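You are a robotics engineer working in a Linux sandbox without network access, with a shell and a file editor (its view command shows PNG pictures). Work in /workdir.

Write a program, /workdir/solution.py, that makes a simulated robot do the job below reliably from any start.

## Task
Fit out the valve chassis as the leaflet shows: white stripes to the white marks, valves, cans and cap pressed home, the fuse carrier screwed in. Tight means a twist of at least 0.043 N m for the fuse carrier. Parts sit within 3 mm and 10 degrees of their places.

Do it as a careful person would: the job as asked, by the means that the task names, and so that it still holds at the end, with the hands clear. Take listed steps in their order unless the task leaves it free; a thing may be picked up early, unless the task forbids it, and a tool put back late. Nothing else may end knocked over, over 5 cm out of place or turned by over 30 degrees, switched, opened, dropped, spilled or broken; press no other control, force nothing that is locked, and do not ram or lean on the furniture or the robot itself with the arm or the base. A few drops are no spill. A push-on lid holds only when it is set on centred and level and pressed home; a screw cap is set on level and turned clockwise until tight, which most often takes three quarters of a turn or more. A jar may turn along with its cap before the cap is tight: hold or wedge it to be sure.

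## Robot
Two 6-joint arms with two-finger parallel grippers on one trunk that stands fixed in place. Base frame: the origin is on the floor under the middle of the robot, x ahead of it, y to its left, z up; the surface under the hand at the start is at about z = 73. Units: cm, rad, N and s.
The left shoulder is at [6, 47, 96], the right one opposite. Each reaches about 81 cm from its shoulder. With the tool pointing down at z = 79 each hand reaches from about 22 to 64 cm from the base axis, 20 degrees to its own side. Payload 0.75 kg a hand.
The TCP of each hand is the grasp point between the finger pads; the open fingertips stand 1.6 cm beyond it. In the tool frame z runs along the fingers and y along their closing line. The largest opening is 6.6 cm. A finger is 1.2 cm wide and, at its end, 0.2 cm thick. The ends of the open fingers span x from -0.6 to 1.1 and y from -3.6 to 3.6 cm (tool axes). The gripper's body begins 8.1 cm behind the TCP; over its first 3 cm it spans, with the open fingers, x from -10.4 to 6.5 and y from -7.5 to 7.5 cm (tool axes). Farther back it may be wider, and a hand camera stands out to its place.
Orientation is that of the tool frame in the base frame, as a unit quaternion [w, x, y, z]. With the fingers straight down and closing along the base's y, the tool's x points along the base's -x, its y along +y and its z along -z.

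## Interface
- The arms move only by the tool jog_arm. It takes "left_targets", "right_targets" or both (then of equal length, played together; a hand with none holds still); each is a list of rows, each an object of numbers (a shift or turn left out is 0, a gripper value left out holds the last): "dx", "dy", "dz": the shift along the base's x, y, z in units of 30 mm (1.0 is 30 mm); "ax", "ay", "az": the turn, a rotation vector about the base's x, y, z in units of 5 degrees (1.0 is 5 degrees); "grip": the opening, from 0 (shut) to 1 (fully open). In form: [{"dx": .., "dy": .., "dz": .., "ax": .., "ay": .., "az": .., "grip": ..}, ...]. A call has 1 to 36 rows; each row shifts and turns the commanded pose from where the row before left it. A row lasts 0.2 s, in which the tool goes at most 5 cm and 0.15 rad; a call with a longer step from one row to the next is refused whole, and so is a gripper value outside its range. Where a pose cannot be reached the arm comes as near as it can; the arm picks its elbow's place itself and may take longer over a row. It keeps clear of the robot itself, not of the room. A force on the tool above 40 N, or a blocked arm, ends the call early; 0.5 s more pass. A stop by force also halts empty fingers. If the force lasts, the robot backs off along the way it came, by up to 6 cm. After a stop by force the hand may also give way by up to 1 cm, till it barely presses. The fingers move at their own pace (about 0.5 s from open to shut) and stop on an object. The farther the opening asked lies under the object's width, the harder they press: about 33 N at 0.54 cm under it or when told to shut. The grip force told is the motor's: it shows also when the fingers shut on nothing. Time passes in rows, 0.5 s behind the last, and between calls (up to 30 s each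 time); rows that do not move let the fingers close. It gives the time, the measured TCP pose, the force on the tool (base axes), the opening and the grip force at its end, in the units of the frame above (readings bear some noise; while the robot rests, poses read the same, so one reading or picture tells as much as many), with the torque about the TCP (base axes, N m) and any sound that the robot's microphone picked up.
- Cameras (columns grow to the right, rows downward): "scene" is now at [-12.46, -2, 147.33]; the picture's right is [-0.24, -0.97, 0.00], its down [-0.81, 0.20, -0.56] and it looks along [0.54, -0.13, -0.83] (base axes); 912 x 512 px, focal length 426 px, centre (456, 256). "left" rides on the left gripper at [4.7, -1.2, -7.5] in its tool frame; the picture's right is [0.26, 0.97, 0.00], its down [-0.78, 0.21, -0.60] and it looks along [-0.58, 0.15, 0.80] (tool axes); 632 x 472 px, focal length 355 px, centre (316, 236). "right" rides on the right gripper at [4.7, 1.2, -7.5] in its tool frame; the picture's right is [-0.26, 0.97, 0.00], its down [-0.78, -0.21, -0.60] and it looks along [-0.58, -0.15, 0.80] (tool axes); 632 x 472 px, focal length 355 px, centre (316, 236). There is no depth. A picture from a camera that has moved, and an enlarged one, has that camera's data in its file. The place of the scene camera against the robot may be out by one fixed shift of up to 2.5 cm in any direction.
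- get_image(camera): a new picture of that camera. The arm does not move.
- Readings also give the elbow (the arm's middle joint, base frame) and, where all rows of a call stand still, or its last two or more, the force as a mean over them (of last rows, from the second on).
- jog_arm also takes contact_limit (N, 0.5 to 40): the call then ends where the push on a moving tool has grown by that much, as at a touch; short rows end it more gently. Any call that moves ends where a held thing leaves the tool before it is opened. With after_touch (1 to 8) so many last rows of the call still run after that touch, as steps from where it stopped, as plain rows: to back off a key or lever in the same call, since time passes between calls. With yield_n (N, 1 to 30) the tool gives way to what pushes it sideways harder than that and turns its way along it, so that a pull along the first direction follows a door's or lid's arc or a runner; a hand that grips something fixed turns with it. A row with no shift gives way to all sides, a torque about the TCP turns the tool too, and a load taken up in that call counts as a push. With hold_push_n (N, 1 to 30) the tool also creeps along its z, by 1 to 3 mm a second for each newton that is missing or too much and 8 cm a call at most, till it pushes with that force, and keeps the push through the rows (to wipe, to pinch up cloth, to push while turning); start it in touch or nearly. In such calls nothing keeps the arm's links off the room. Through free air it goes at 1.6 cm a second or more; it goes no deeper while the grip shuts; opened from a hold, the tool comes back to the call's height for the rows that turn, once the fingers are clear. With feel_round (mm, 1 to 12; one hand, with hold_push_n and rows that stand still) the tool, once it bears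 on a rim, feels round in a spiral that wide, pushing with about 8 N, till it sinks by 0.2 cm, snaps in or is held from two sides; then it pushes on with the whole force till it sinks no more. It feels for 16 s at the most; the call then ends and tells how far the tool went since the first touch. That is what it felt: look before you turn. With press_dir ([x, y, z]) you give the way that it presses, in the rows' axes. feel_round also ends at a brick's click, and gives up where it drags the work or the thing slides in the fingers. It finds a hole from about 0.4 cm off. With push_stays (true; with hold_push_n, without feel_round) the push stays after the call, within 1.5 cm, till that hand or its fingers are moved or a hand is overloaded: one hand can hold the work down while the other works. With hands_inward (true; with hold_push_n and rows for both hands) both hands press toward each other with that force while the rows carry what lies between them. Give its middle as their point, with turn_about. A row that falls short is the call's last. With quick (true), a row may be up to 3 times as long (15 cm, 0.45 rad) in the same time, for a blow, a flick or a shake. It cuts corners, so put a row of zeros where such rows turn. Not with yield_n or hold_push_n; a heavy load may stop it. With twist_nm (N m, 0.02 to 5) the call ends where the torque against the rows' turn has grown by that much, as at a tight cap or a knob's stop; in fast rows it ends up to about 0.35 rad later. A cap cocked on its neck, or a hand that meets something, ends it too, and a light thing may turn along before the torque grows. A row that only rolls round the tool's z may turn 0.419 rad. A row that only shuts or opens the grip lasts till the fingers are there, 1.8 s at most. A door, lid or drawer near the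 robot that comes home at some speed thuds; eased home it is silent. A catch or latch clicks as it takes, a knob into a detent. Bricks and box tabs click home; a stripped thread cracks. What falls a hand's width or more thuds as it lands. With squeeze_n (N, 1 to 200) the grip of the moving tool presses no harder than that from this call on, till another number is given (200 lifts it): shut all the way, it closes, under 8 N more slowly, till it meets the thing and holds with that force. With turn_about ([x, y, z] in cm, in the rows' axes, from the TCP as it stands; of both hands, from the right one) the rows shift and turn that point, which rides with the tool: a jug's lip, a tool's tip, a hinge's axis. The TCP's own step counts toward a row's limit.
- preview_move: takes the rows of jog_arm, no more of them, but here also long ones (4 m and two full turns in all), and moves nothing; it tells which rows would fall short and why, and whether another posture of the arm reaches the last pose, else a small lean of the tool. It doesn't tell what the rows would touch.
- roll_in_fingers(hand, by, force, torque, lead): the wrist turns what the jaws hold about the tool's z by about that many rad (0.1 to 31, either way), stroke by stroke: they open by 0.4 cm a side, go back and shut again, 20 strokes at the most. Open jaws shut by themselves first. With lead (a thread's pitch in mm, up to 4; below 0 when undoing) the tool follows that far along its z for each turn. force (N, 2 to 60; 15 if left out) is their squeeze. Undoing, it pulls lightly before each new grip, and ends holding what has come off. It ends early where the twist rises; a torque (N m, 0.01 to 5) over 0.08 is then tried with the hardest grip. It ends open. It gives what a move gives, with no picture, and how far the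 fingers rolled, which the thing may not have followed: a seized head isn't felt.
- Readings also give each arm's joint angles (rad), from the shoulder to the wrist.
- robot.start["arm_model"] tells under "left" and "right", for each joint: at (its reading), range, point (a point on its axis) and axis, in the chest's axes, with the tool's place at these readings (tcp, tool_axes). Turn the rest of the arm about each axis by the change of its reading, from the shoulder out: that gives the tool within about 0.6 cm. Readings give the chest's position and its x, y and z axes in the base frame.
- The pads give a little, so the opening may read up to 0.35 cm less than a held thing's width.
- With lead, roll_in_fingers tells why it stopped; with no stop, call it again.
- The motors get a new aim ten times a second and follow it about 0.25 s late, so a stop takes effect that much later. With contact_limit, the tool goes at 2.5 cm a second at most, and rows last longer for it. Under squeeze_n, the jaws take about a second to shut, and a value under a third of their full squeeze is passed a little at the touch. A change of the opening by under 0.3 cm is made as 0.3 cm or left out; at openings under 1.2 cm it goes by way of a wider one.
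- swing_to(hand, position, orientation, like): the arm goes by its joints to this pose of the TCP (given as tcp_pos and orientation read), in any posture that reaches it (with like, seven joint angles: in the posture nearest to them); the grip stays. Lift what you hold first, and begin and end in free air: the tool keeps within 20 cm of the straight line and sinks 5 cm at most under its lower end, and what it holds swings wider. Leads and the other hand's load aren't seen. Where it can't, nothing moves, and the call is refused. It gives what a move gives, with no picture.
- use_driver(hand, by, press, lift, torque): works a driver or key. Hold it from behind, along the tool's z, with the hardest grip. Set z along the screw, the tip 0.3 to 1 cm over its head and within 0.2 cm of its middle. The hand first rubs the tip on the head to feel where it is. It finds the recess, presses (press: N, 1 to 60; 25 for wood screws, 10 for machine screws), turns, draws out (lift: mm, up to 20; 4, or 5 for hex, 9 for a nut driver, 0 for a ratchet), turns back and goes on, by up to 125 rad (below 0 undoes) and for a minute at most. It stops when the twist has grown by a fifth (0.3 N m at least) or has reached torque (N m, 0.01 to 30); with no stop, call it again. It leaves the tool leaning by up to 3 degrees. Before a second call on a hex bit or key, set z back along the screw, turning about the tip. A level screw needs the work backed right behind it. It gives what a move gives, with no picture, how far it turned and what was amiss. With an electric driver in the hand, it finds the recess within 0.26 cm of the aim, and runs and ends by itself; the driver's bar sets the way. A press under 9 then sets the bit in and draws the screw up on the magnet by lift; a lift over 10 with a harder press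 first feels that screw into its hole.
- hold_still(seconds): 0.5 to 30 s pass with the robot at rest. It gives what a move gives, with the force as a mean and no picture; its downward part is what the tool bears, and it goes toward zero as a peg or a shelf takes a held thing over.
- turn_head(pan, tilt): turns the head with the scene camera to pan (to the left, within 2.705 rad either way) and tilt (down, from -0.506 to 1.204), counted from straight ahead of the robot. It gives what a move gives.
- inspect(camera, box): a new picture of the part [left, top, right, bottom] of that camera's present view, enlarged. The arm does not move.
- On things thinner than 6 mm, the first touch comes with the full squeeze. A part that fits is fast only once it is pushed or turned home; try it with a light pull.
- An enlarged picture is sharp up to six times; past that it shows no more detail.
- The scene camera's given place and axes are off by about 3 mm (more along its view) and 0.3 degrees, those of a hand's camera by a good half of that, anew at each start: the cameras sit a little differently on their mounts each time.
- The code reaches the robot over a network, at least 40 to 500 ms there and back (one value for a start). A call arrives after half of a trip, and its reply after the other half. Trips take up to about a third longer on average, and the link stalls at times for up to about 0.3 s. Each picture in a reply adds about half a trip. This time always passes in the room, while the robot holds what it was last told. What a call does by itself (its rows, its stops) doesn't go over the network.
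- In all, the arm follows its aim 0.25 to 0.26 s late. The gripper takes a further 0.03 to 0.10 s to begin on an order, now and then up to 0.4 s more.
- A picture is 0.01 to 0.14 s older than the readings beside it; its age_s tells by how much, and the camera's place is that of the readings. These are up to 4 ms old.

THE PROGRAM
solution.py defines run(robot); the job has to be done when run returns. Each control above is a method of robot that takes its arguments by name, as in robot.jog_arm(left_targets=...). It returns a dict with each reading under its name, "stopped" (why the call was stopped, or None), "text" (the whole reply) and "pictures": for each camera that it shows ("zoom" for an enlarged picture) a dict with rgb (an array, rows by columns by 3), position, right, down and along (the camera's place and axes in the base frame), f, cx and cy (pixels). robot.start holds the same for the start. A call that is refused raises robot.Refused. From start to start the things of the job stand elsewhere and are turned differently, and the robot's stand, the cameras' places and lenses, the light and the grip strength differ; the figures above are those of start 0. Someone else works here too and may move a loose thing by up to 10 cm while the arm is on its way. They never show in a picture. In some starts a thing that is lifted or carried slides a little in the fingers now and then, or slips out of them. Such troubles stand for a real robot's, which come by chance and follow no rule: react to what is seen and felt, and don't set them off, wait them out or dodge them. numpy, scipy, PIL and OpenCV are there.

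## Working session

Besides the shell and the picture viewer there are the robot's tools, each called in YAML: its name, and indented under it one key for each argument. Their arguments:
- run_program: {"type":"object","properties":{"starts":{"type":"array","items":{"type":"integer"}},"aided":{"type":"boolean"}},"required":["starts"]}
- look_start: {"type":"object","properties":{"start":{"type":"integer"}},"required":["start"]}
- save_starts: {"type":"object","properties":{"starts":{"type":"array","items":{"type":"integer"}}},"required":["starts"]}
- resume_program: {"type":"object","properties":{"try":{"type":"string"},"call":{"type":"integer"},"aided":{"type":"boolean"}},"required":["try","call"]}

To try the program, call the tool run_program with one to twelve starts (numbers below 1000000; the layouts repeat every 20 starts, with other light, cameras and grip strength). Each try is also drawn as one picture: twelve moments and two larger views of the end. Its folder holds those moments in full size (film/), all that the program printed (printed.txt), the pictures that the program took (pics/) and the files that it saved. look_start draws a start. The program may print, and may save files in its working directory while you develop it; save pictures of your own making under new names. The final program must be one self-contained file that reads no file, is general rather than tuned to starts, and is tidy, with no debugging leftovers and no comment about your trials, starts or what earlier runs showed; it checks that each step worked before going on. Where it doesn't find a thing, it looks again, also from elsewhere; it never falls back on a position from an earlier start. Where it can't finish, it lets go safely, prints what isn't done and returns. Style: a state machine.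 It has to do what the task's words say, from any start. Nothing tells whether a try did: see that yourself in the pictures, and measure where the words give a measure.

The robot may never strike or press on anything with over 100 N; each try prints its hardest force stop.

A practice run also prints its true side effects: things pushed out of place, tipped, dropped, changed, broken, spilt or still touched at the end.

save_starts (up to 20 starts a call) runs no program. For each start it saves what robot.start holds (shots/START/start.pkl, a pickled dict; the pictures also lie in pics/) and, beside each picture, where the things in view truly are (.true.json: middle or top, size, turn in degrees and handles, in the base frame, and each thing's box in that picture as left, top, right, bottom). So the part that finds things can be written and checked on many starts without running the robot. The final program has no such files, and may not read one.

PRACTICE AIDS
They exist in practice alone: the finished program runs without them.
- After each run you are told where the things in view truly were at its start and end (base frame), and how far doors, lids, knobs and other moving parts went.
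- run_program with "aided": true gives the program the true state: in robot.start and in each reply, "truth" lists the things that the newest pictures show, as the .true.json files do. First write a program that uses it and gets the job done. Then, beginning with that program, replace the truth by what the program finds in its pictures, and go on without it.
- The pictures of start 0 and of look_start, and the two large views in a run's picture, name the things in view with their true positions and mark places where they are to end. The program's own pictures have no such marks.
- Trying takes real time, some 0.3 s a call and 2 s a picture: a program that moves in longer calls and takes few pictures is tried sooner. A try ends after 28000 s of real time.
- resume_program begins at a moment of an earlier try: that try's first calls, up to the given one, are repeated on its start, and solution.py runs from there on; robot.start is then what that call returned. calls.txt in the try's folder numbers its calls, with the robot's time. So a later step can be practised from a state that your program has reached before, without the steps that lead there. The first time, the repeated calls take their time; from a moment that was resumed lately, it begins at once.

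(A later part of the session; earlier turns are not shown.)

```bash
cd /workdir; ls; ls src dev; wc -l src/*.py; cat build.sh; cat src/00_head.py src/10_geom.py src/20_arm.py
```

```text
__pycache__
bak
build.sh
dev
pics
runs
shots
solution.py
src
start0
view
dev:
P.json
V.pkl
V2.pkl
__pycache__
ba.py
base.py
c1.py
c2.py
cal.pkl
em.py
em2.py
faults.py
fr.py
fr2.py
fr3.py
ident.py
lib.py
mock.py
mont.py
montage.py
obs.pkl
p1.py
r1.py
r2.py
rec.py
rig.py
s1.py
scan.py
sub.py
t1.py
t2.py
t3.py
tail.py
v1.py
v2.py
v3.py
v4.py
v5.py
x.py

src:
00_head.py
10_geom.py
20_arm.py
25_shapes.py
30_plan.py
50_vision.py
60_calib.py
70_world.py
80_job.py
   20 src/00_head.py
  111 src/10_geom.py
  176 src/20_arm.py
  140 src/25_shapes.py
  163 src/30_plan.py
  255 src/50_vision.py
  107 src/60_calib.py
  198 src/70_world.py
  412 src/80_job.py
 1582 total
#!/bin/bash
cd /workdir/src; if [ "$1" = final ]; then cat [0-9]*.py > ../solution.py; else cat [0-9]*.py ../dev/tail.py $1 > ../solution.py; fi
python3 -m py_compile ../solution.py
"""Fits out the valve chassis: fuse carrier, capacitor, valves, top cap and screening cans.

Lengths are in cm, angles in rad unless a name says degrees, poses are 4 x 4 matrices in the base frame.
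"""
import itertools
import math
from dataclasses import dataclass, field

import cv2
import numpy as np
from scipy.optimize import least_squares
from scipy.spatial.transform import Rotation

UP = np.array([0.0, 0.0, 1.0])


class Trouble(Exception):
    """A step has not worked."""


# ---------------------------------------------------------------- geometry

def rot(vector):
    return cv2.Rodrigues(np.asarray(vector, float))[0]


def rot_log(matrix):
    return Rotation.from_matrix(matrix).as_rotvec()


def pose(matrix=None, point=(0, 0, 0)):
    out = np.eye(4)
    if matrix is not None:
        out[:3, :3] = matrix
    out[:3, 3] = point
    return out


def upright(point, yaw=0.0):
    return pose(rot(UP * yaw), point)


def small_pose(x):
    return pose(rot(x[3:6]), x[:3])


def invert(frame):
    return pose(frame[:3, :3].T, -frame[:3, :3].T @ frame[:3, 3])


def apply(frame, points):
    return np.asarray(points, float) @ frame[:3, :3].T + frame[:3, 3]


def shifted(frame, shift):
    return pose(frame[:3, :3], frame[:3, 3] + shift)


def difference(goal, frame):
    """Shift and rotation vector, in base axes, that take frame to goal."""
    return np.r_[goal[:3, 3] - frame[:3, 3], rot_log(goal[:3, :3] @ frame[:3, :3].T)]


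def moved(frame, step):
    return pose(rot(step[3:]) @ frame[:3, :3], frame[:3, 3] + step[:3])


def yaw_of(frame):
    return math.atan2(frame[1, 0] - frame[0, 1], frame[0, 0] + frame[1, 1])


def wrap(angle):
    return (angle + math.pi) % (2 * math.pi) - math.pi


def norm(vector):
    return float(np.linalg.norm(vector))


def tool_pose(point, heading, tilt):
    """The fingers point down, leaning out by tilt towards heading, and close across that heading."""
    return pose(rot(UP * heading) @ rot([0, -tilt, 0]) @ np.diag([-1.0, 1.0, -1.0]), point)


def heading_of(tool):
    return math.atan2(-tool[0, 1], tool[1, 1])


def tilt_of(tool):
    return math.acos(min(1.0, -tool[2, 2]))


class Chain:
    """Kinematics of one arm."""

    def __init__(self, model, chest):
        self.used = [i for i, axis in enumerate(model["axis"]) if any(axis)]
        axes = np.array(model["axis"], float)[self.used] @ chest[:3, :3].T
        self.axes = axes / np.linalg.norm(axes, axis=1, keepdims=True)
        self.points = apply(chest, np.array(model["point"])[self.used])
        self.at = np.array(model["at"])[self.used]
        self.range = np.array(model["range"])[self.used]
        left, _, right = np.linalg.svd(np.array(model["tool_axes"]).T)
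        self.home = chest @ pose(left @ right, model["tcp"])
        self.shoulder = self.points[1]

    def forward(self, q, jacobian=False):
        matrix, shift, axes, points = np.eye(3), np.zeros(3), [], []
        for axis, point, angle in zip(self.axes, self.points, q - self.at):
            axes.append(matrix @ axis)
            points.append(matrix @ point + shift)
            matrix = matrix @ rot(axis * angle)
            shift = points[-1] - matrix @ point
        frame = pose(matrix, shift) @ self.home
        if not jacobian:
            return frame
        return frame, np.hstack([np.cross(axes, frame[:3, 3] - np.array(points)), axes]).T

    def inverse(self, goal, q):
        """Joint angles near q that reach goal, or None."""
        q = np.array(q, float)
        for _ in range(25):
            frame, jacobian = self.forward(q, True)
            error = difference(goal, frame)
            if np.abs(error).max() < 1e-4:
                return q
            step = np.linalg.lstsq(jacobian, error, rcond=None)[0]
            q += step * min(1.0, 0.4 / np.abs(step).max())
        return None


# ---------------------------------------------------------------- one arm

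OPENING = 6.6
JOINTS = np.arange(6)
STIFFNESS = np.array([100.0, 330.0, 220.0, 12.0, 140.0, 12.0])  # N m per rad
LAG_BAND = np.array([[1, 20, 8, 1, 2, 1], [8, 42, 24, 10, 14, 8]]) / 1000  # least and most play of the joints


class Arm:
    """Moves the true tool pose, allowing for the joints' reading errors, sag and friction."""

    def __init__(self, robot, side):
        start = robot.start
        self.robot, self.side = robot, side
        self.sign = 1 if side == "left" else -1
        self.chain = Chain(start["arm_model"][side], pose(np.array(start["chest axes"]).T, start["chest position"]))
        self.offset = np.zeros(6)  # true minus read joint angles
        # Command minus angle at which each joint starts to move backward (first row) or forward.
        self.lag = np.array([[-2.0, -34.0, -15.0, -3.0, -4.0, -2.0], [2.0, -6.0, -2.0, 3.0, 3.0, 2.0]]) / 1000
        self.way = np.zeros(6, int)
        self.snapped = False  # a snap was heard since this was last cleared
        self.take(start)
        self.command = self.q.copy()

    def take(self, reply):
        """Stores the readings of a reply."""
        self.reply = reply
        w, x, y, z = reply[self.side + "_orientation"]
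        read = pose(Rotation.from_quat([x, y, z, w]).as_matrix(), reply[self.side + "_tcp_pos"])
        q = np.array(reply[self.side + "_joint angles"])[self.chain.used]
        frame, jacobian = self.chain.forward(q, True)
        weight = 1 / np.array([0.015, 0.015, 0.015, 0.001, 0.001, 0.001])
        system = np.vstack([jacobian * weight[:, None], np.eye(6) / 0.0004])
        self.q = q + np.linalg.lstsq(system, np.r_[difference(read, frame) * weight, np.zeros(6)], rcond=None)[0]
        force = reply.get(self.side + "_mean force", reply[self.side + "_force"])
        self.torques = jacobian.T @ np.r_[np.array(force) / 100, reply[self.side + "_torque"]]
        self.force = np.array(force, float)
        self.opening = reply[self.side + "_opening"]
        self.snapped |= any(line.startswith("heard") and "snap" in line for line in reply["text"].splitlines())

    @property
    def tool(self):
        return self.chain.forward(self.q + self.offset)

    def solve(self, goal, q=None):
        """Joint readings at which the tool is truly at goal, or None."""
        q = self.chain.inverse(goal, (self.q if q is None else q) + self.offset)
        if q is None:
            return None
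        q = q - self.offset
        return q if np.all((q > self.chain.range[:, 0] + 0.03) & (q < self.chain.range[:, 1] - 0.03)) else None

    def send(self, commands, opening=None, **options):
        """Plays joint commands as rows. False if the call was stopped."""
        rows, last = [], self.chain.forward(self.command)
        for command in commands:
            frame = self.chain.forward(command)
            step = difference(frame, last)
            pieces = max(1, math.ceil(norm(step[:3]) / 4.5), math.ceil(norm(step[3:]) / 0.14))
            values = np.r_[step[:3] / 3, np.degrees(step[3:]) / 5] / pieces
            rows += [dict(zip(("dx", "dy", "dz", "ax", "ay", "az"), values.tolist())) for _ in range(pieces)]
            last = frame
        if opening is not None:
            rows[0]["grip"] = float(np.clip(opening / OPENING, 0, 1))
        for first in range(0, len(rows), 36):
            self.take(self.robot.jog_arm(**{self.side + "_targets": rows[first:first + 36]}, **options))
            if self.reply["stopped"]:
                self.reckon_command()
                return False
        self.command = np.array(commands[-1])
        return True

    def reckon_command(self):
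        """After a stop, the command follows from where the joints are and from what they bear."""
        self.command = self.q + self.lag.mean(axis=0) - self.torques / STIFFNESS

    def line(self, q, goal, pace=2.5):
        """Joint angles along the straight line from q to the tool pose goal."""
        frame, path = self.chain.forward(q + self.offset), [q]
        step = difference(goal, frame)
        count = max(1, math.ceil(norm(step[:3]) / pace), math.ceil(norm(step[3:]) / 0.11))
        for k in range(1, count + 1):
            ahead = self.solve(moved(frame, step * k / count), path[-1])
            if ahead is None or np.abs(ahead - path[-1]).max() > 0.7:
                raise Trouble("a pose is out of the %s arm's reach" % self.side)
            path.append(ahead)
        return path[1:]

    def sweep(self, q, end):
        """Joint angles on the direct way from q to end."""
        step = difference(self.chain.forward(end), self.chain.forward(q))
        count = max(1, math.ceil(norm(step[:3]) / 2.8), math.ceil(norm(step[3:]) / 0.11))
        return list(np.linspace(q, end, count + 1)[1:])

    def follow(self, path, opening=None, rest=True):
        """Drives the joints along a path. With rest, they end where they do not creep."""
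        before, commands = self.q, []
        for q, ahead in zip([before] + path, path):
            self.way = np.where(np.abs(ahead - q) > 0.0007, ahead > q, self.way).astype(int)
            if not commands:
                commands.append(q + self.lag[self.way, JOINTS])
            commands.append(ahead + self.lag[self.way, JOINTS])
        commands += commands[-1:] * 2
        if rest:
            commands.append(path[-1] + self.lag.mean(axis=0))
        if not self.send(commands, opening):
            raise Trouble("the %s arm was stopped: %s" % (self.side, self.reply["stopped"]))
        if abs(self.force[2]) < 4:
            self.learn_lag(path[-1], np.abs(self.q - before) > 0.003, np.abs(ahead - q) > 0.0007)

    def move(self, goal, pace=2.5, opening=None, rest=True):
        self.follow(self.line(self.q, goal, pace), opening, rest)

    def settle(self, goal, tolerance=0.07):
        """A short move, repeated until the tool is not beside goal."""
        for _ in range(4):
            self.move(goal, pace=0.6)
            error = difference(goal, self.tool)
            if norm(error[:2]) < tolerance and abs(error[2]) < 0.2:
                break

    def learn_lag(self, goal, slid, driven):
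        """Corrects the lag of joints that were driven to the end and overshot or fell short."""
        miss = np.clip(goal - self.q, -0.012, 0.012)
        short = miss * (2 * self.way - 1) > 0.002
        self.lag[self.way, JOINTS] += 0.65 * miss * ((slid & driven) | short)
        other = self.lag[self.way, JOINTS] + np.where(self.way, -1, 1) * np.clip(self.lag[1] - self.lag[0], *LAG_BAND)
        self.lag[1 - self.way, JOINTS] = other

    def swing(self, goal):
        """A quick move through free air, which also makes the commanded pose known again."""
        q = self.joints_at(goal)
        frame = self.chain.forward(q)
        x, y, z, w = Rotation.from_matrix(frame[:3, :3]).as_quat().tolist()
        like = np.zeros(7)
        like[self.chain.used] = q
        self.take(self.robot.swing_to(hand=self.side, position=frame[:3, 3].tolist(), orientation=[w, x, y, z],
                                      like=like.tolist()))
        self.command = q
        if self.reply["stopped"]:
            self.reckon_command()
            raise Trouble("the %s arm was stopped: %s" % (self.side, self.reply["stopped"]))

    def joints_at(self, goal):
        """Joint readings at goal, with the elbow up and the wrist bent down."""
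        out = goal[:3, 3] - 20 * goal[:3, 2] - self.chain.shoulder
        towards, turn = math.atan2(out[1], out[0]), self.chain.axes[0, 2]
        q = self.solve(goal, np.array([turn * towards, 0.3, 1.4, 0.0, 1.0, turn * wrap(towards - heading_of(goal))]))
        if q is None or q[4] < 0.2:
            raise Trouble("a pose is out of the %s arm's reach" % self.side)
        return q

    def reaches(self, goal):
        try:
            self.joints_at(goal)
        except Trouble:
            return False
        return True

    def grip(self, opening, **options):
        """Sets the jaws and waits till they are there."""
        self.send([self.command], opening, **options)

    def roll(self, angle, still=0, **options):
        """Turns the last joint alone, clockwise as seen along the fingers. False if the call was stopped."""
        shares = [*np.linspace(0, 1, math.ceil(abs(angle) / 0.135) + 1)[1:]] + [1.0] * still
        return self.send([self.command + np.eye(6)[5] * angle * share for share in shares], **options)

    def push(self, newtons):
        """Bears straight down on what the tool touches, without side load."""
        _, jacobian = self.chain.forward(self.q + self.offset, True)
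        wanted = jacobian.T @ np.r_[UP * newtons / 100, np.zeros(3)]
        command = self.command - (wanted - self.torques) / STIFFNESS
        return self.send([(self.command + command) / 2] + [command] * 3)
```

```bash
cd /workdir; cat src/25_shapes.py src/30_plan.py
```

```text
# ---------------------------------------------------------------- the things of the job

COLOURS = {
    "table": (62, 84, 110), "plate": (134, 129, 105), "apron": (70, 76, 70), "iron": (44, 39, 33),
    "socket": (66, 46, 36), "hole": (30, 28, 26), "white": (205, 203, 198), "wood": (130, 92, 58),
    "wood side": (80, 54, 30), "red": (130, 45, 45), "green": (40, 92, 62), "black": (34, 34, 35),
    "brown": (88, 54, 38), "yellow": (135, 108, 46), "gold": (80, 60, 18), "glass": (66, 68, 70),
    "steel": (70, 70, 76), "lid": (118, 118, 114), "cap side": (140, 145, 146),
}

TABLE = 73.0
PLATE = 3.42  # the chassis plate above the table; the chassis frame lies in that plate
RED_SOCKETS = [(-4.0, 9.8), (-4.0, 3.6), (-4.0, -2.6)]
SOCKETS = {"brown": (-4.0, -9.2), "black": (4.2, 9.8), "green": (4.2, 3.6), "yellow": (4.2, -2.6)}
HOLDER = (-0.2, -6.6)
BOARD = (9.5, 5.7, 0.79)  # half length, half width and thickness of a stand's board
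BAND = (1.45, 3.39, 1.43)  # bottom, top and radius of a plug-in part's striped base


def lathe(colour, *profile, at=(0, 0)):
    """A convex solid of revolution from (z, radius) pairs."""
    angles = np.arange(32) * math.pi / 16
    return colour, np.array([(at[0] + r * math.cos(a), at[1] + r * math.sin(a), z) for z, r in profile for a in angles])


def block(colour, xs, ys, zs):
    return colour, np.array([(x, y, z) for x in xs for y in ys for z in zs], float)


def base(colour):
    return lathe(colour, (BAND[0], BAND[2]), (BAND[1], BAND[2]))


def bulb(radius, top, dome):
    arc = [(top - dome + dome * math.sin(a), radius * math.cos(a)) for a in np.linspace(0, 1.45, 6)]
    return lathe("glass", (BAND[1], min(radius + 0.05, 1.3)), (BAND[1] + 0.9, radius), *arc)


def chassis_solids():
    sides = (-7.75, 7.65), (-12.92, 12.92)
    solids = [block("apron", *sides, (-3.03, 0)), block("plate", *sides, (0,))]
    for colour, at in [("red", at) for at in RED_SOCKETS] + list(SOCKETS.items()):
        solids += [lathe(colour, (0, 2.14), at=at),
                   block("white", (at[0] - 2.8, at[0] - 1.5), (at[1] - 0.17, at[1] + 0.17), (0,)),
                   lathe("socket", (0, 1.5), (1.45, 1.5), at=at),
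                   lathe("hole", (1.45, 0.44), at=at)]
    return solids + [lathe("black", (0, 0.89), (1.8, 0.89), at=HOLDER),
                     block("iron", (3.62, 7.13), (-12.66, -8.42), (0, 3.95))]


def stand_solids(places):
    sides = (-BOARD[0], BOARD[0]), (-BOARD[1], BOARD[1])
    solids = [block("wood side", *sides, (0, BOARD[2])), block("wood", *sides, (BOARD[2],))]
    for name, x, y, _ in places:
        radius = KINDS[name].cup
        if radius:
            solids += [lathe("wood side", (BOARD[2], radius), (2.4, radius), at=(x, y)),
                       lathe("wood", (2.4, radius), at=(x, y))]
    return solids


@dataclass(frozen=True)
class Kind:
    """One sort of part. Its frame has the foot at the origin and the stripe, if any, towards -x."""
    side: str  # the arm that fits it
    solids: list
    width: float  # between the jaws
    grips: tuple  # heights of the TCP above the foot, the best first
    tilts: tuple = (25, 30, 35, 40)  # of the tool, in degrees
    keyed: bool = True
    cup: float = 1.55  # outer radius of its cup on the stand
    seat: float = 0.11  # its foot above the plate when it is home
    entry: float = 1.35  # its way from the first touch to home
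    hold: float = 30.0  # newtons of push that the grip passes on
    press_opening: float = 0.8  # of the fingertips when they press on its top
    press_below: float = 0.1  # how far under the top they then bear


KINDS = {
    "fuse carrier": Kind("right", [lathe("black", (1.55, 1.09), (2.9, 1.09))], 2.05, (3.3,), (0, 4),
                         keyed=False, cup=0.88, seat=0.62, entry=1.2),
    "capacitor": Kind("right", [base("yellow"), lathe("gold", (BAND[1], 1.42), (8.33, 1.42), (8.56, 1.31)),
                                lathe("yellow", (8.56, 1.31))], 2.74, (5.8, 6.6), press_opening=0.0, press_below=0.0),
    "green valve": Kind("left", [base("green"), bulb(1.485, 8.74, 1.23)], 2.75, (5.8, 6.6)),
    "black valve": Kind("left", [base("black"), bulb(1.61, 9.5, 1.2), lathe("lid", (9.5, 0.45), (10.47, 0.45))],
                        3.0, (5.8, 6.6), press_opening=1.4, press_below=1.1),
    "red valve": Kind("left", [base("red"), bulb(1.24, 7.12, 1.08)], 2.44, (5.4, 6.0)),
    "brown valve": Kind("right", [base("brown"), bulb(1.25, 8.1, 1.08)], 2.44, (5.6, 6.3, 7.0)),
    "white cap": Kind("left", [lathe("cap side", (0, 0.9), (1.42, 0.9), (1.7, 0.72)), lathe("white", (1.7, 0.72))],
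                      1.64, (2.2,), (15, 20, 25, 30), keyed=False, cup=0.0, seat=9.82, entry=0.8, hold=18.0,
                      press_opening=0.0, press_below=0.0),
    "can": Kind("right", [lathe("steel", (0, 1.7), (7.8, 1.7)), lathe("lid", (7.8, 1.7)), lathe("hole", (7.8, 0.57))],
                3.32, (6.0, 6.7, 7.4), keyed=False, cup=0.0, seat=0.0, entry=7.2, hold=15.0,
                press_opening=2.0, press_below=0.0),
}

# What stands on the two stands: name, and the foot's place in the stand's frame.
STANDS = {
    "left": [("red valve", -6.5, -3, 1), ("red valve", -3.3, 3, 1), ("red valve", 0, -3, 1),
             ("green valve", 3.3, 3, 1), ("black valve", 6.5, -3, 1)],
    "right": [("brown valve", -6.5, 3, 1), ("fuse carrier", 0, 3, 0.9), ("capacitor", 6.5, 3, 1),
              ("can", -6.7, -3, 0.8), ("can", 0, -3, 0.8), ("can", 6.7, -3, 0.8)],
}

# The leaflet's steps: what goes where on the chassis.
STEPS = ([("fuse carrier", HOLDER), ("capacitor", SOCKETS["yellow"]), ("green valve", SOCKETS["green"]),
          ("black valve", SOCKETS["black"]), ("white cap", SOCKETS["black"])]
         + [("red valve", at) for at in RED_SOCKETS[::-1]] + [("can", at) for at in RED_SOCKETS]
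         + [("brown valve", SOCKETS["brown"])])


@dataclass(eq=False)
class Thing:
    """Convex solids, listed from the bottom up, and the pose at which they are believed to be."""
    name: str
    solids: list
    pose: np.ndarray = field(default_factory=lambda: np.eye(4))
    carrier: bool = False  # other things stand on it or in front of it
    support: "Thing" = None  # the stand or chassis that it is on
    stand: "Thing" = None  # where it waits its turn, if not on the table
    slot: tuple = None  # its place on that stand, or on the table
    spin_known: bool = False

    @property
    def kind(self):
        return KINDS[self.name]

    @property
    def height(self):
        return max(points[:, 2].max() for _, points in self.solids)

    @property
    def small(self):
        return self.height < 3

    @property
    def place(self):
        return self.pose[:3, 3]


# ---------------------------------------------------------------- room for the gripper

STANDOFF = 8.0  # the hand looks at a part from this far before it takes it
PICK_GAP, RELEASE_GAP = 1.5, 1.0  # by how much the jaws are wider than the part


def gripper_points(opening):
    """Points on the outside of the fingers, the body and the cameras, in the tool frame."""
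    points = []
    for z in np.linspace(1.6, -7.4, 13):
        back = np.interp(-z, [-1.6, 4.6, 7.4], [-0.4, -3.1, -2.3])
        front = np.interp(-z, [-1.6, 4.0, 7.4], [1.0, 2.9, 2.0])
        thick = np.interp(-z, [-1.6, 3.0, 5.0], [0.25, 2.4, 2.7])
        for x in np.linspace(back, front, 4):
            points += [(x, side * (opening / 2 + y), z) for side in (-1, 1) for y in (0, thick / 2, thick)]
    points += [(x, y, -7.5) for x in (-3.2, 0, 2.2) for y in np.linspace(-7.5, 7.5, 13)]
    for x, z in ((3.0, -7.6), (4.0, -7.6), (5.5, -6.9), (6.5, -8.1), (-6, -8.8), (-8, -8.8), (-10.4, -8.8)):
        points += [(x, y, z) for y in np.linspace(-2.4, 2.4, 5)]
    return np.array(points)


def finger_hulls(opening):
    """Two convex solids, in the tool frame, that hold all that the fingers hide from the hand's camera."""
    sections = (-0.6, 0.5, 1.75), (1.2, 0.5, 1.75), (3.0, 5.0, -4.0), (-3.0, 7.0, -4.0), (2.5, 9.0, -7.0)
    half = np.array([(x, opening / 2 + y, z) for x, thick, z in sections for y in (-0.15, thick)])
    return [half * [1, side, 1] for side in (-1, 1)]


def skin(part):
    """Points on the outside of a part, in its own frame."""
    radius = max(np.hypot(*points[:, :2].T).max() for _, points in part.solids)
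    return lathe("", *[(z, radius) for z in np.linspace(0, part.height, 7)])[1][::4]


class Obstacles:
    """The things as boxes and cylinders, without the round ones that stand on the axis of spared."""

    def __init__(self, things, spared=None):
        frames, halves, radii = [], [], []
        for thing in things:
            for _, points in thing.solids:
                low, high = points.min(axis=0), points.max(axis=0)
                frame, half = thing.pose @ pose(point=(low + high) / 2), (high - low) / 2
                radius = half[0] if len(points) > 8 else 0.0
                on_axis = spared is not None and norm(apply(invert(spared), frame[:3, 3])[:2]) < 0.8
                if half[2] > 0 and not (radius and on_axis):
                    frames.append(invert(frame))
                    halves.append(half - [radius, radius, 0])
                    radii.append(radius)
        self.frames, self.halves, self.radii = np.array(frames), np.array(halves), np.array(radii)

    def clearance(self, points, tools):
        """Least distance of points that ride with the tool, over the given poses of it."""
        least = math.inf
        for tool in tools:
            frames = self.frames @ tool
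            out = np.abs(points @ frames[:, :3, :3].transpose(0, 2, 1) + frames[:, None, :3, 3]) - self.halves[:, None]
            side = np.hypot(np.maximum(out[..., 0], 0), np.maximum(out[..., 1], 0)) - self.radii[:, None]
            distance = np.hypot(np.maximum(side, 0), np.maximum(out[..., 2], 0))
            least = min(least, (distance + np.minimum(np.maximum(side, out[..., 2]), 0)).min())
        return float(least)


def spare_reach(arm, tool):
    """By how much the wrist stays inside the arm's stretched length, and inside the forearm's from the lowest elbow."""
    wrist = tool[:3, 3] - 20 * tool[:3, 2] - arm.chain.shoulder
    return min(60.6 - norm(wrist), 31.0 - math.hypot(max(0.0, norm(wrist[:2]) - 28.9), max(0.0, 6.5 - wrist[2])))


def bearing(arm, point):
    out = point - arm.chain.shoulder
    return math.atan2(out[1], out[0])


def within_reach(arm, tool, spare=0.3):
    """The pose, if need be with the tool leaning about the TCP so that the wrist comes nearer to the shoulder."""
    lean = rot(rot(UP * bearing(arm, tool[:3, 3])) @ [0, -0.02, 0])
    for _ in range(30):
        if spare_reach(arm, tool) >= spare:
            break
        tool = pose(lean @ tool[:3, :3], tool[:3, 3])
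    return tool


def backed_off(tool, distance):
    return shifted(tool, -tool[:3, 2] * distance)


def raised(frame, height):
    return shifted(frame, UP * height)


def route(arm, goal, things, load=None, margin=1.5):
    """Joint angles on a way to goal that rises no higher than it must to clear the things."""
    room, start = Obstacles(things), arm.tool
    points = gripper_points(arm.opening)
    if load is not None:
        points = np.vstack([points, load])
    for level in np.arange(min(start[2, 3], goal[2, 3]), 112.0, 1.5):
        first, last = (within_reach(arm, raised(end, max(0.0, level - end[2, 3])), min(0.7, spare_reach(arm, end)))
                       for end in (start, goal))
        if room.clearance(points, [first, last]) < margin:
            continue
        rise = arm.line(arm.q, first)
        across = arm.sweep(rise[-1], arm.joints_at(last))
        if room.clearance(points, [arm.chain.forward(q + arm.offset) for q in across]) >= margin:
            return rise + across + arm.line(across[-1], goal)
    raise Trouble("the %s arm finds no free way" % arm.side)


@dataclass
class Grasp:
    cost: float
    pick: np.ndarray  # poses of the tool
    place: np.ndarray


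def pose_cost(arm, tools, opening, room):
    """What speaks against the tool passing through these poses: little room, and a stretched arm."""
    spare = min(spare_reach(arm, tool) for tool in tools)
    if spare < 0.2:
        return math.inf
    tight = max(0.0, 1.1 - room.clearance(gripper_points(opening), tools))
    return 2 * tight + 6 * tight ** 2 + 0.4 * max(0.0, 1.3 - spare) ** 2


def plan_grasp(arm, part, seat, things, heading=None):
    """The best way to take an upright part and set it on its seat. With heading, the hand picks from about there."""
    kind = part.kind
    others = [thing for thing in things if thing is not part]
    at_pick, at_seat = Obstacles(others, part.pose), Obstacles(others, seat)
    swings = np.radians(np.arange(-80, 81, 8))
    options = []
    for rank, grip in enumerate(kind.grips):
        for tilt, dislike in zip(np.radians(kind.tilts), np.linspace(0, 0.6, len(kind.tilts)) + 0.3 * rank):
            def pick(towards):
                tool = tool_pose(part.place + UP * grip, towards, tilt)
                tools = [tool, backed_off(tool, 2.5), within_reach(arm, backed_off(tool, STANDOFF))]
                cost = pose_cost(arm, tools, kind.width + PICK_GAP, at_pick)
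                cost += 0.3 * wrap(towards - bearing(arm, part.place)) ** 2
                return cost + (0 if heading is None else 3 * wrap(towards - heading) ** 2), tool

            def place(swing):
                towards = bearing(arm, seat[:3, 3]) + swing
                tool = tool_pose(seat[:3, 3] + UP * grip, towards, tilt)
                cost = pose_cost(arm, [tool, raised(tool, kind.entry + 1)], kind.width + RELEASE_GAP, at_seat)
                hidden = kind.keyed * max(0.0, abs(wrap(towards - yaw_of(seat))) - 0.95)
                return cost + 1.5 * swing ** 2 + 30 * hidden ** 2, tool

            places = [option for option in map(place, swings) if option[0] < 20]
            if kind.keyed and heading is None:
                turn = yaw_of(part.pose) - yaw_of(seat)
                pairs = [(pick(heading_of(option[1]) + turn), option) for option in places]
            else:
                picks = [pick(bearing(arm, part.place) + swing) for swing in swings * 1.25]
                pairs = [(first, second) for first in picks for second in places]
            options += [Grasp(first[0] + second[0] + dislike, first[1], second[1]) for first, second in pairs]
    for grasp in sorted(options, key=lambda option: option.cost)[:40]:
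        if grasp.cost < 12 and all(arm.reaches(tool) for tool in (grasp.pick, grasp.place)):
            return grasp
    raise Trouble("there is no room to take the %s to its place" % part.name)
```

```bash
cd /workdir; cat src/50_vision.py
```

```text
# ---------------------------------------------------------------- matching the shapes to pictures

TONE_AXES = np.array([[0.35, 0.35, 0.35], [1.0, -1.0, 0.0], [0.0, -1.0, 1.0]], np.float32).T
DARK = 20.0


def tone(rgb):
    """Log brightness and two log colour ratios: their steps hardly depend on the light."""
    return np.log(np.asarray(rgb, np.float32) + DARK) @ TONE_AXES


def sample(image, pixels):
    flat = pixels.reshape(-1, pixels.shape[-2], 2).astype(np.float32)
    values = cv2.remap(image, flat, None, cv2.INTER_LINEAR, borderMode=cv2.BORDER_REPLICATE)
    return values.reshape(*pixels.shape[:-1], *image.shape[2:])


def nearest(image, pixels):
    return image[tuple(np.rint(pixels).astype(int).T[::-1])]


def camera_frame(picture):
    left, _, right = np.linalg.svd(np.array([picture["right"], picture["down"], picture["along"]]).T)
    return pose(left @ right, picture["position"])


@dataclass
class Outline:
    """Points on the visible edges of a thing, in its own frame."""
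    points: np.ndarray
    normals: np.ndarray  # outward, in the picture
    contrast: np.ndarray  # expected step of tone from outside to inside


class View:
    """A picture, the true pose of its camera, and the fingers that hide a part of it."""

    def __init__(self, picture, frame, fingers=()):
        self.rgb = np.asarray(picture["rgb"], np.float32)
        self.frame, self.fingers = frame, fingers
        self.focal, self.centre = picture["f"], np.array([picture["cx"], picture["cy"]]) - 0.5
        self.size = np.array(self.rgb.shape[1::-1])

    def pixels(self, seen):
        return seen[..., :2] / np.maximum(seen[..., 2:], 0.1) * self.focal + self.centre

    def project(self, points):
        return self.pixels(apply(invert(self.frame), points))

    def ground(self, pixel, level):
        """The point at a height that shows at a pixel."""
        ray = self.frame[:3, :3] @ np.r_[(pixel - self.centre) / self.focal, 1]
        return self.frame[:3, 3] + ray * (level - self.frame[2, 3]) / ray[2]

    def inside(self, pixels, margin=3):
        return np.all((pixels > margin) & (pixels < self.size - 1 - margin), axis=-1)

    def hull(self, points):
        """The corners of a convex solid's outline, in the camera's frame."""
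        seen = apply(invert(self.frame), points)
        front, behind = seen[seen[:, 2] > 1], seen[seen[:, 2] <= 1]
        shares = (front[:, 2:] - 1) / (front[:, 2:] - behind[:, 2])
        cuts = front[:, None] + (behind - front[:, None]) * shares[..., None]
        seen = np.vstack([front, cuts.reshape(-1, 3)])
        if len(seen) < 3:
            return None
        return seen[cv2.convexHull(self.pixels(seen).astype(np.float32), returnPoints=False)[:, 0]]

    def paint(self, things, held=None):
        """A picture of solid numbers, and per number its thing, colour and outline. Number 0 is the background."""
        def farness(thing):
            top = apply(thing.pose, UP * thing.height)
            return thing.carrier, norm((top - self.frame[:3, 3])[:2]) - 0.3 * top[2]

        def hulls(thing):
            from_above = apply(invert(thing.pose), self.frame[:3, 3])[2] > 2
            return [(thing, colour, self.hull(apply(thing.pose, points)))
                    for colour, points in thing.solids[::1 if from_above else -1]]

        standing = sorted((thing for thing in things if thing is not held), key=farness, reverse=True)
        solids = [solid for thing in standing for solid in hulls(thing)]
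        solids += [(None, "black", self.hull(finger)) for finger in self.fingers] + (hulls(held) if held else [])
        solids = [(None, "table", None)] + [solid for solid in solids if solid[2] is not None]
        numbers = np.zeros(self.rgb.shape[:2], np.uint16)
        for number, (_, _, hull) in enumerate(solids[1:], 1):
            cv2.fillConvexPoly(numbers, np.rint(self.pixels(hull) * 16).astype(np.int32), number, shift=4)
        return numbers, solids

    def outline(self, group, things, held=None):
        """The visible edges of a group of things, in the frame of the first."""
        numbers, solids = self.paint(things, held)
        spacing = 2.0 if len(group) == 1 and group[0].small else 4.0
        tones = tone([COLOURS[colour] for _, colour, _ in solids])
        found = [(np.zeros((0, 3)), np.zeros((0, 2)), np.zeros((0, 3)))]
        for number, (thing, _, hull) in enumerate(solids):
            if thing not in group or len(hull) < 3:
                continue
            hull = np.vstack([hull, hull[:1]])
            corners = self.pixels(hull)
            sides = np.diff(corners, axis=0)
            reached = np.r_[0, np.cumsum(np.hypot(*sides.T))]
            along = np.arange(spacing / 2, reached[-1], spacing)
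            side = np.searchsorted(reached, along) - 1
            pixels = np.stack([np.interp(along, reached, values) for values in corners.T], axis=1)
            depth = 1 / np.interp(along, reached, 1 / hull[:, 2])
            normals = sides[side][:, ::-1] * [1, -1] / np.diff(reached)[side, None]
            shown = self.inside(pixels)
            pixels, depth, normals = pixels[shown], depth[shown], normals[shown]
            inner, outer = (nearest(numbers, pixels + normals * step) for step in (-1.2, 2.0))
            contrast = tones[number] - tones[outer]
            keep = (inner == number) & (outer < number) & contrast.any(axis=1)
            seen = np.c_[(pixels - self.centre) / self.focal, np.ones(len(pixels))] * depth[:, None]
            found.append((apply(invert(group[0].pose) @ self.frame, seen[keep]), normals[keep], contrast[keep]))
        return Outline(*(np.vstack(column) for column in zip(*found)))


def agreement(steps, expected):
    """How much steps of tone look like the expected ones: about their size if alike, near 0 if not."""
    size = np.linalg.norm(expected, axis=-1)
    along = (steps * expected).sum(axis=-1) / size
    sure = 0.85 * np.clip(size / 0.6, 0, 1)
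    length = np.linalg.norm(steps, axis=-1)
    return sure * np.maximum(along, 0) ** 2 / (length + 1e-6) + (1 - sure) * length


def carry(group, motion):
    for thing in group:
        thing.pose = motion @ thing.pose


def search(view, group, things, pivot, spans, grain=4.0, held=None):
    """Moves a group to the best of a grid of shifts and turns about pivot, and returns its score from 0 to 1."""
    edges = view.outline(group, things, held)
    if len(edges.points) < 12:
        return 0.0
    chosen = np.linspace(0, len(edges.points) - 1, min(len(edges.points), 240)).astype(int)
    seen = apply(invert(view.frame) @ group[0].pose, edges.points[chosen])
    across = np.c_[edges.normals[chosen], np.zeros(len(chosen))] * seen[:, 2:] * grain * 0.9 / view.focal
    probes = apply(invert(pivot) @ view.frame, np.vstack([seen - across, seen + across]))
    to_camera = invert(view.frame) @ pivot
    grid = []
    for axis, span in zip(np.eye(6), spans):
        nudged = view.pixels(apply(to_camera @ small_pose(axis * 1e-3), probes)) - view.pixels(apply(to_camera, probes))
        count = math.ceil(span * np.sqrt((nudged ** 2).sum(axis=1).mean()) * 1e3 / grain - 0.3)
        grid.append(np.linspace(-span, span, 2 * count + 1) if count else [0.0])
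    trials = np.stack(np.meshgrid(*grid), axis=-1).reshape(-1, 6)
    tones = tone(cv2.GaussianBlur(view.rgb, (0, 0), grain / 3))
    scores = []
    for batch in np.array_split(trials, 1 + len(trials) // 1000):
        turns = (to_camera[:3, :3] @ Rotation.from_rotvec(batch[:, 3:]).as_matrix()).astype(np.float32)
        shifts = apply(to_camera, batch[:, None, :3])
        pixels = view.pixels(probes.astype(np.float32) @ turns.transpose(0, 2, 1) + shifts)
        inner, outer = np.split(sample(tones, pixels), 2, axis=1)
        full = np.clip(0.5 * np.linalg.norm(edges.contrast[chosen], axis=1), 0.2, 0.6)
        scores.append(np.minimum(agreement(inner - outer, edges.contrast[chosen]) / full, 1).mean(axis=1))
    scores = np.concatenate(scores)
    carry(group, pivot @ small_pose(trials[scores.argmax()]) @ invert(pivot))
    return float(scores.max())


def nearest_edges(view, pixels, edges, reach):
    """Distance along each normal to the picture's best fitting edge, and whether there is one."""
    steps = np.arange(-reach - 1.5, reach + 1.6, 0.5)
    profile = sample(cv2.GaussianBlur(view.rgb, (0, 0), 0.7), pixels[:, None] + edges.normals[:, None] * steps[:, None])
    slope = (profile[:, :-2] - profile[:, 2:]) / (profile.mean(axis=1, keepdims=True) + DARK) @ TONE_AXES
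    strength = agreement(slope, edges.contrast[:, None])
    before, middle, after = strength[:, :-2], strength[:, 1:-1], strength[:, 2:]
    steps = steps[2:-2]
    rating = np.minimum(middle, 0.15) * (middle >= before) * (middle >= after) * np.exp(-1.2 * (steps / reach) ** 2)
    best = np.arange(len(pixels)), rating.argmax(axis=1)
    bend = np.minimum(before[best] - 2 * middle[best] + after[best], -1e-6)
    return steps[best[1]] + 0.25 * (before[best] - after[best]) / bend, (rating[best] > 0) & (middle[best] > 0.03)


def fit(views, group, things, pivot, sigmas, reaches=(6, 4, 3, 2, 2), held=None):
    """Lays a group's edges on those of the pictures, by shifts and turns about pivot that are likely within sigmas.

    Returns the share of edge points that were met and the covariance of the result.
    """
    x, share, prior = np.zeros(6), 0.0, np.diag(1 / np.square(sigmas))
    information = prior
    for reach in reaches:
        rows, gaps, total = [], [], 0
        for view in views:
            edges = view.outline(group, things, held)
            total += len(edges.points)
            if not len(edges.points):
                continue
            points = apply(invert(pivot @ small_pose(x)) @ group[0].pose, edges.points)
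            pixels = view.project(apply(pivot @ small_pose(x), points))
            gap, found = nearest_edges(view, pixels, edges, reach)
            nudged = [view.project(apply(pivot @ small_pose(x + axis * 1e-4), points)) - pixels for axis in np.eye(6)]
            rows.append((np.array(nudged) * edges.normals).sum(axis=2).T[found] * 1e4)
            gaps.append(gap[found])
        if total < 12:
            return 0.0, np.linalg.inv(prior)
        rows, gaps, step = np.vstack(rows), np.concatenate(gaps), np.zeros(6)
        for _ in range(8):
            weights = 0.25 / (1 + ((gaps - rows @ step) / (reach / 4)) ** 2)
            information = rows.T * weights @ rows + prior
            step = np.linalg.solve(information, rows.T @ (weights * gaps) - prior @ x)
        carry(group, pivot @ small_pose(x + step) @ invert(pivot @ small_pose(x)))
        x = x + step
        share = float((np.abs(gaps - rows @ step) < 1.0).sum() / total)
    return share, np.linalg.inv(information)


def patches(view, colour, things, size):
    """Middles of patches of a colour, about size pixels wide, that lie on the table and are none of the things."""
    tones = tone(cv2.GaussianBlur(view.rgb, (0, 0), 1.0))
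    around = tone(cv2.medianBlur(view.rgb.astype(np.uint8), 2 * round(2 * size) + 1))
    likeness = np.minimum(agreement(tones - around, tone(COLOURS[colour]) - tone(COLOURS["table"])), 0.3)
    explained = cv2.dilate(view.paint(things)[0], np.ones((5, 5), np.uint8)) > 0
    table = tones[..., 2] - tones[..., 1] > 0.15
    count, labels, boxes, middles = cv2.connectedComponentsWithStats(np.uint8((likeness > 0.15) & ~explained))
    rated = []
    for label in range(1, count):
        if boxes[label, 4] > 0.15 * size ** 2 and boxes[label, 2:4].max() < 1.7 * size:
            distance = cv2.distanceTransform(np.uint8(labels != label), cv2.DIST_L2, 3)
            ring = (distance > 3) & (distance < 0.6 * size) & ~explained
            if table[ring].sum() > 0.75 * ring.sum():
                rated.append((likeness[labels == label].sum(), tuple(middles[label])))
    return [np.array(middle) for _, middle in sorted(rated, reverse=True)]


def read_stripe(view, part, things, held=None):
    """Turns a part about its axis so that its stripe lies where the picture shows it. True if it shows."""
    numbers, solids = view.paint(things, held)
    own = [number for number, (thing, colour, _) in enumerate(solids) if thing is part and colour == part.solids[0][0]]
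    angles = np.radians(np.arange(-180, 180, 2.0))
    outward = np.stack([-np.cos(angles), -np.sin(angles), 0 * angles], axis=1)
    heights = np.linspace(BAND[0] + 0.25, BAND[1] - 0.2, 7)
    points = apply(part.pose, outward[:, None] * (BAND[2] + 0.03) + heights[:, None] * UP)
    pixels = view.project(points)
    towards = apply(invert(part.pose), view.frame[:3, 3])[:2]
    facing = outward[:, :2] @ towards - BAND[2] > 0.2 * norm(towards)
    shown = view.inside(pixels, 0) & facing[:, None]
    shown[shown] = np.isin(nearest(numbers, pixels[shown]), own)
    whiteness = np.log(sample(view.rgb, pixels).min(axis=2) + DARK)
    ridge = whiteness - np.maximum(np.roll(whiteness, 7, axis=0), np.roll(whiteness, -7, axis=0))
    usable = shown & np.roll(shown, 5, axis=0) & np.roll(shown, -5, axis=0)
    # Letters are shorter than the stripe, so they fail at some height.
    strength = np.sort(np.where(usable, ridge, np.inf), axis=1)[:, 0]
    strength[usable.sum(axis=1) < 4] = 0.0
    peak = int(strength.argmax())
    if strength[peak] < 0.2:
        return False
    near = np.arange(peak - 6, peak + 7)
    white = whiteness[near % len(angles)][:, usable[peak]].mean(axis=1)
    white = np.maximum(white - (white.max() + max(white[0], white[-1])) / 2, 0)
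    part.pose = part.pose @ upright([0, 0, 0], angles[peak] + math.radians(2) * ((near - peak) @ white) / white.sum())
    part.spin_known = True
    return True
```

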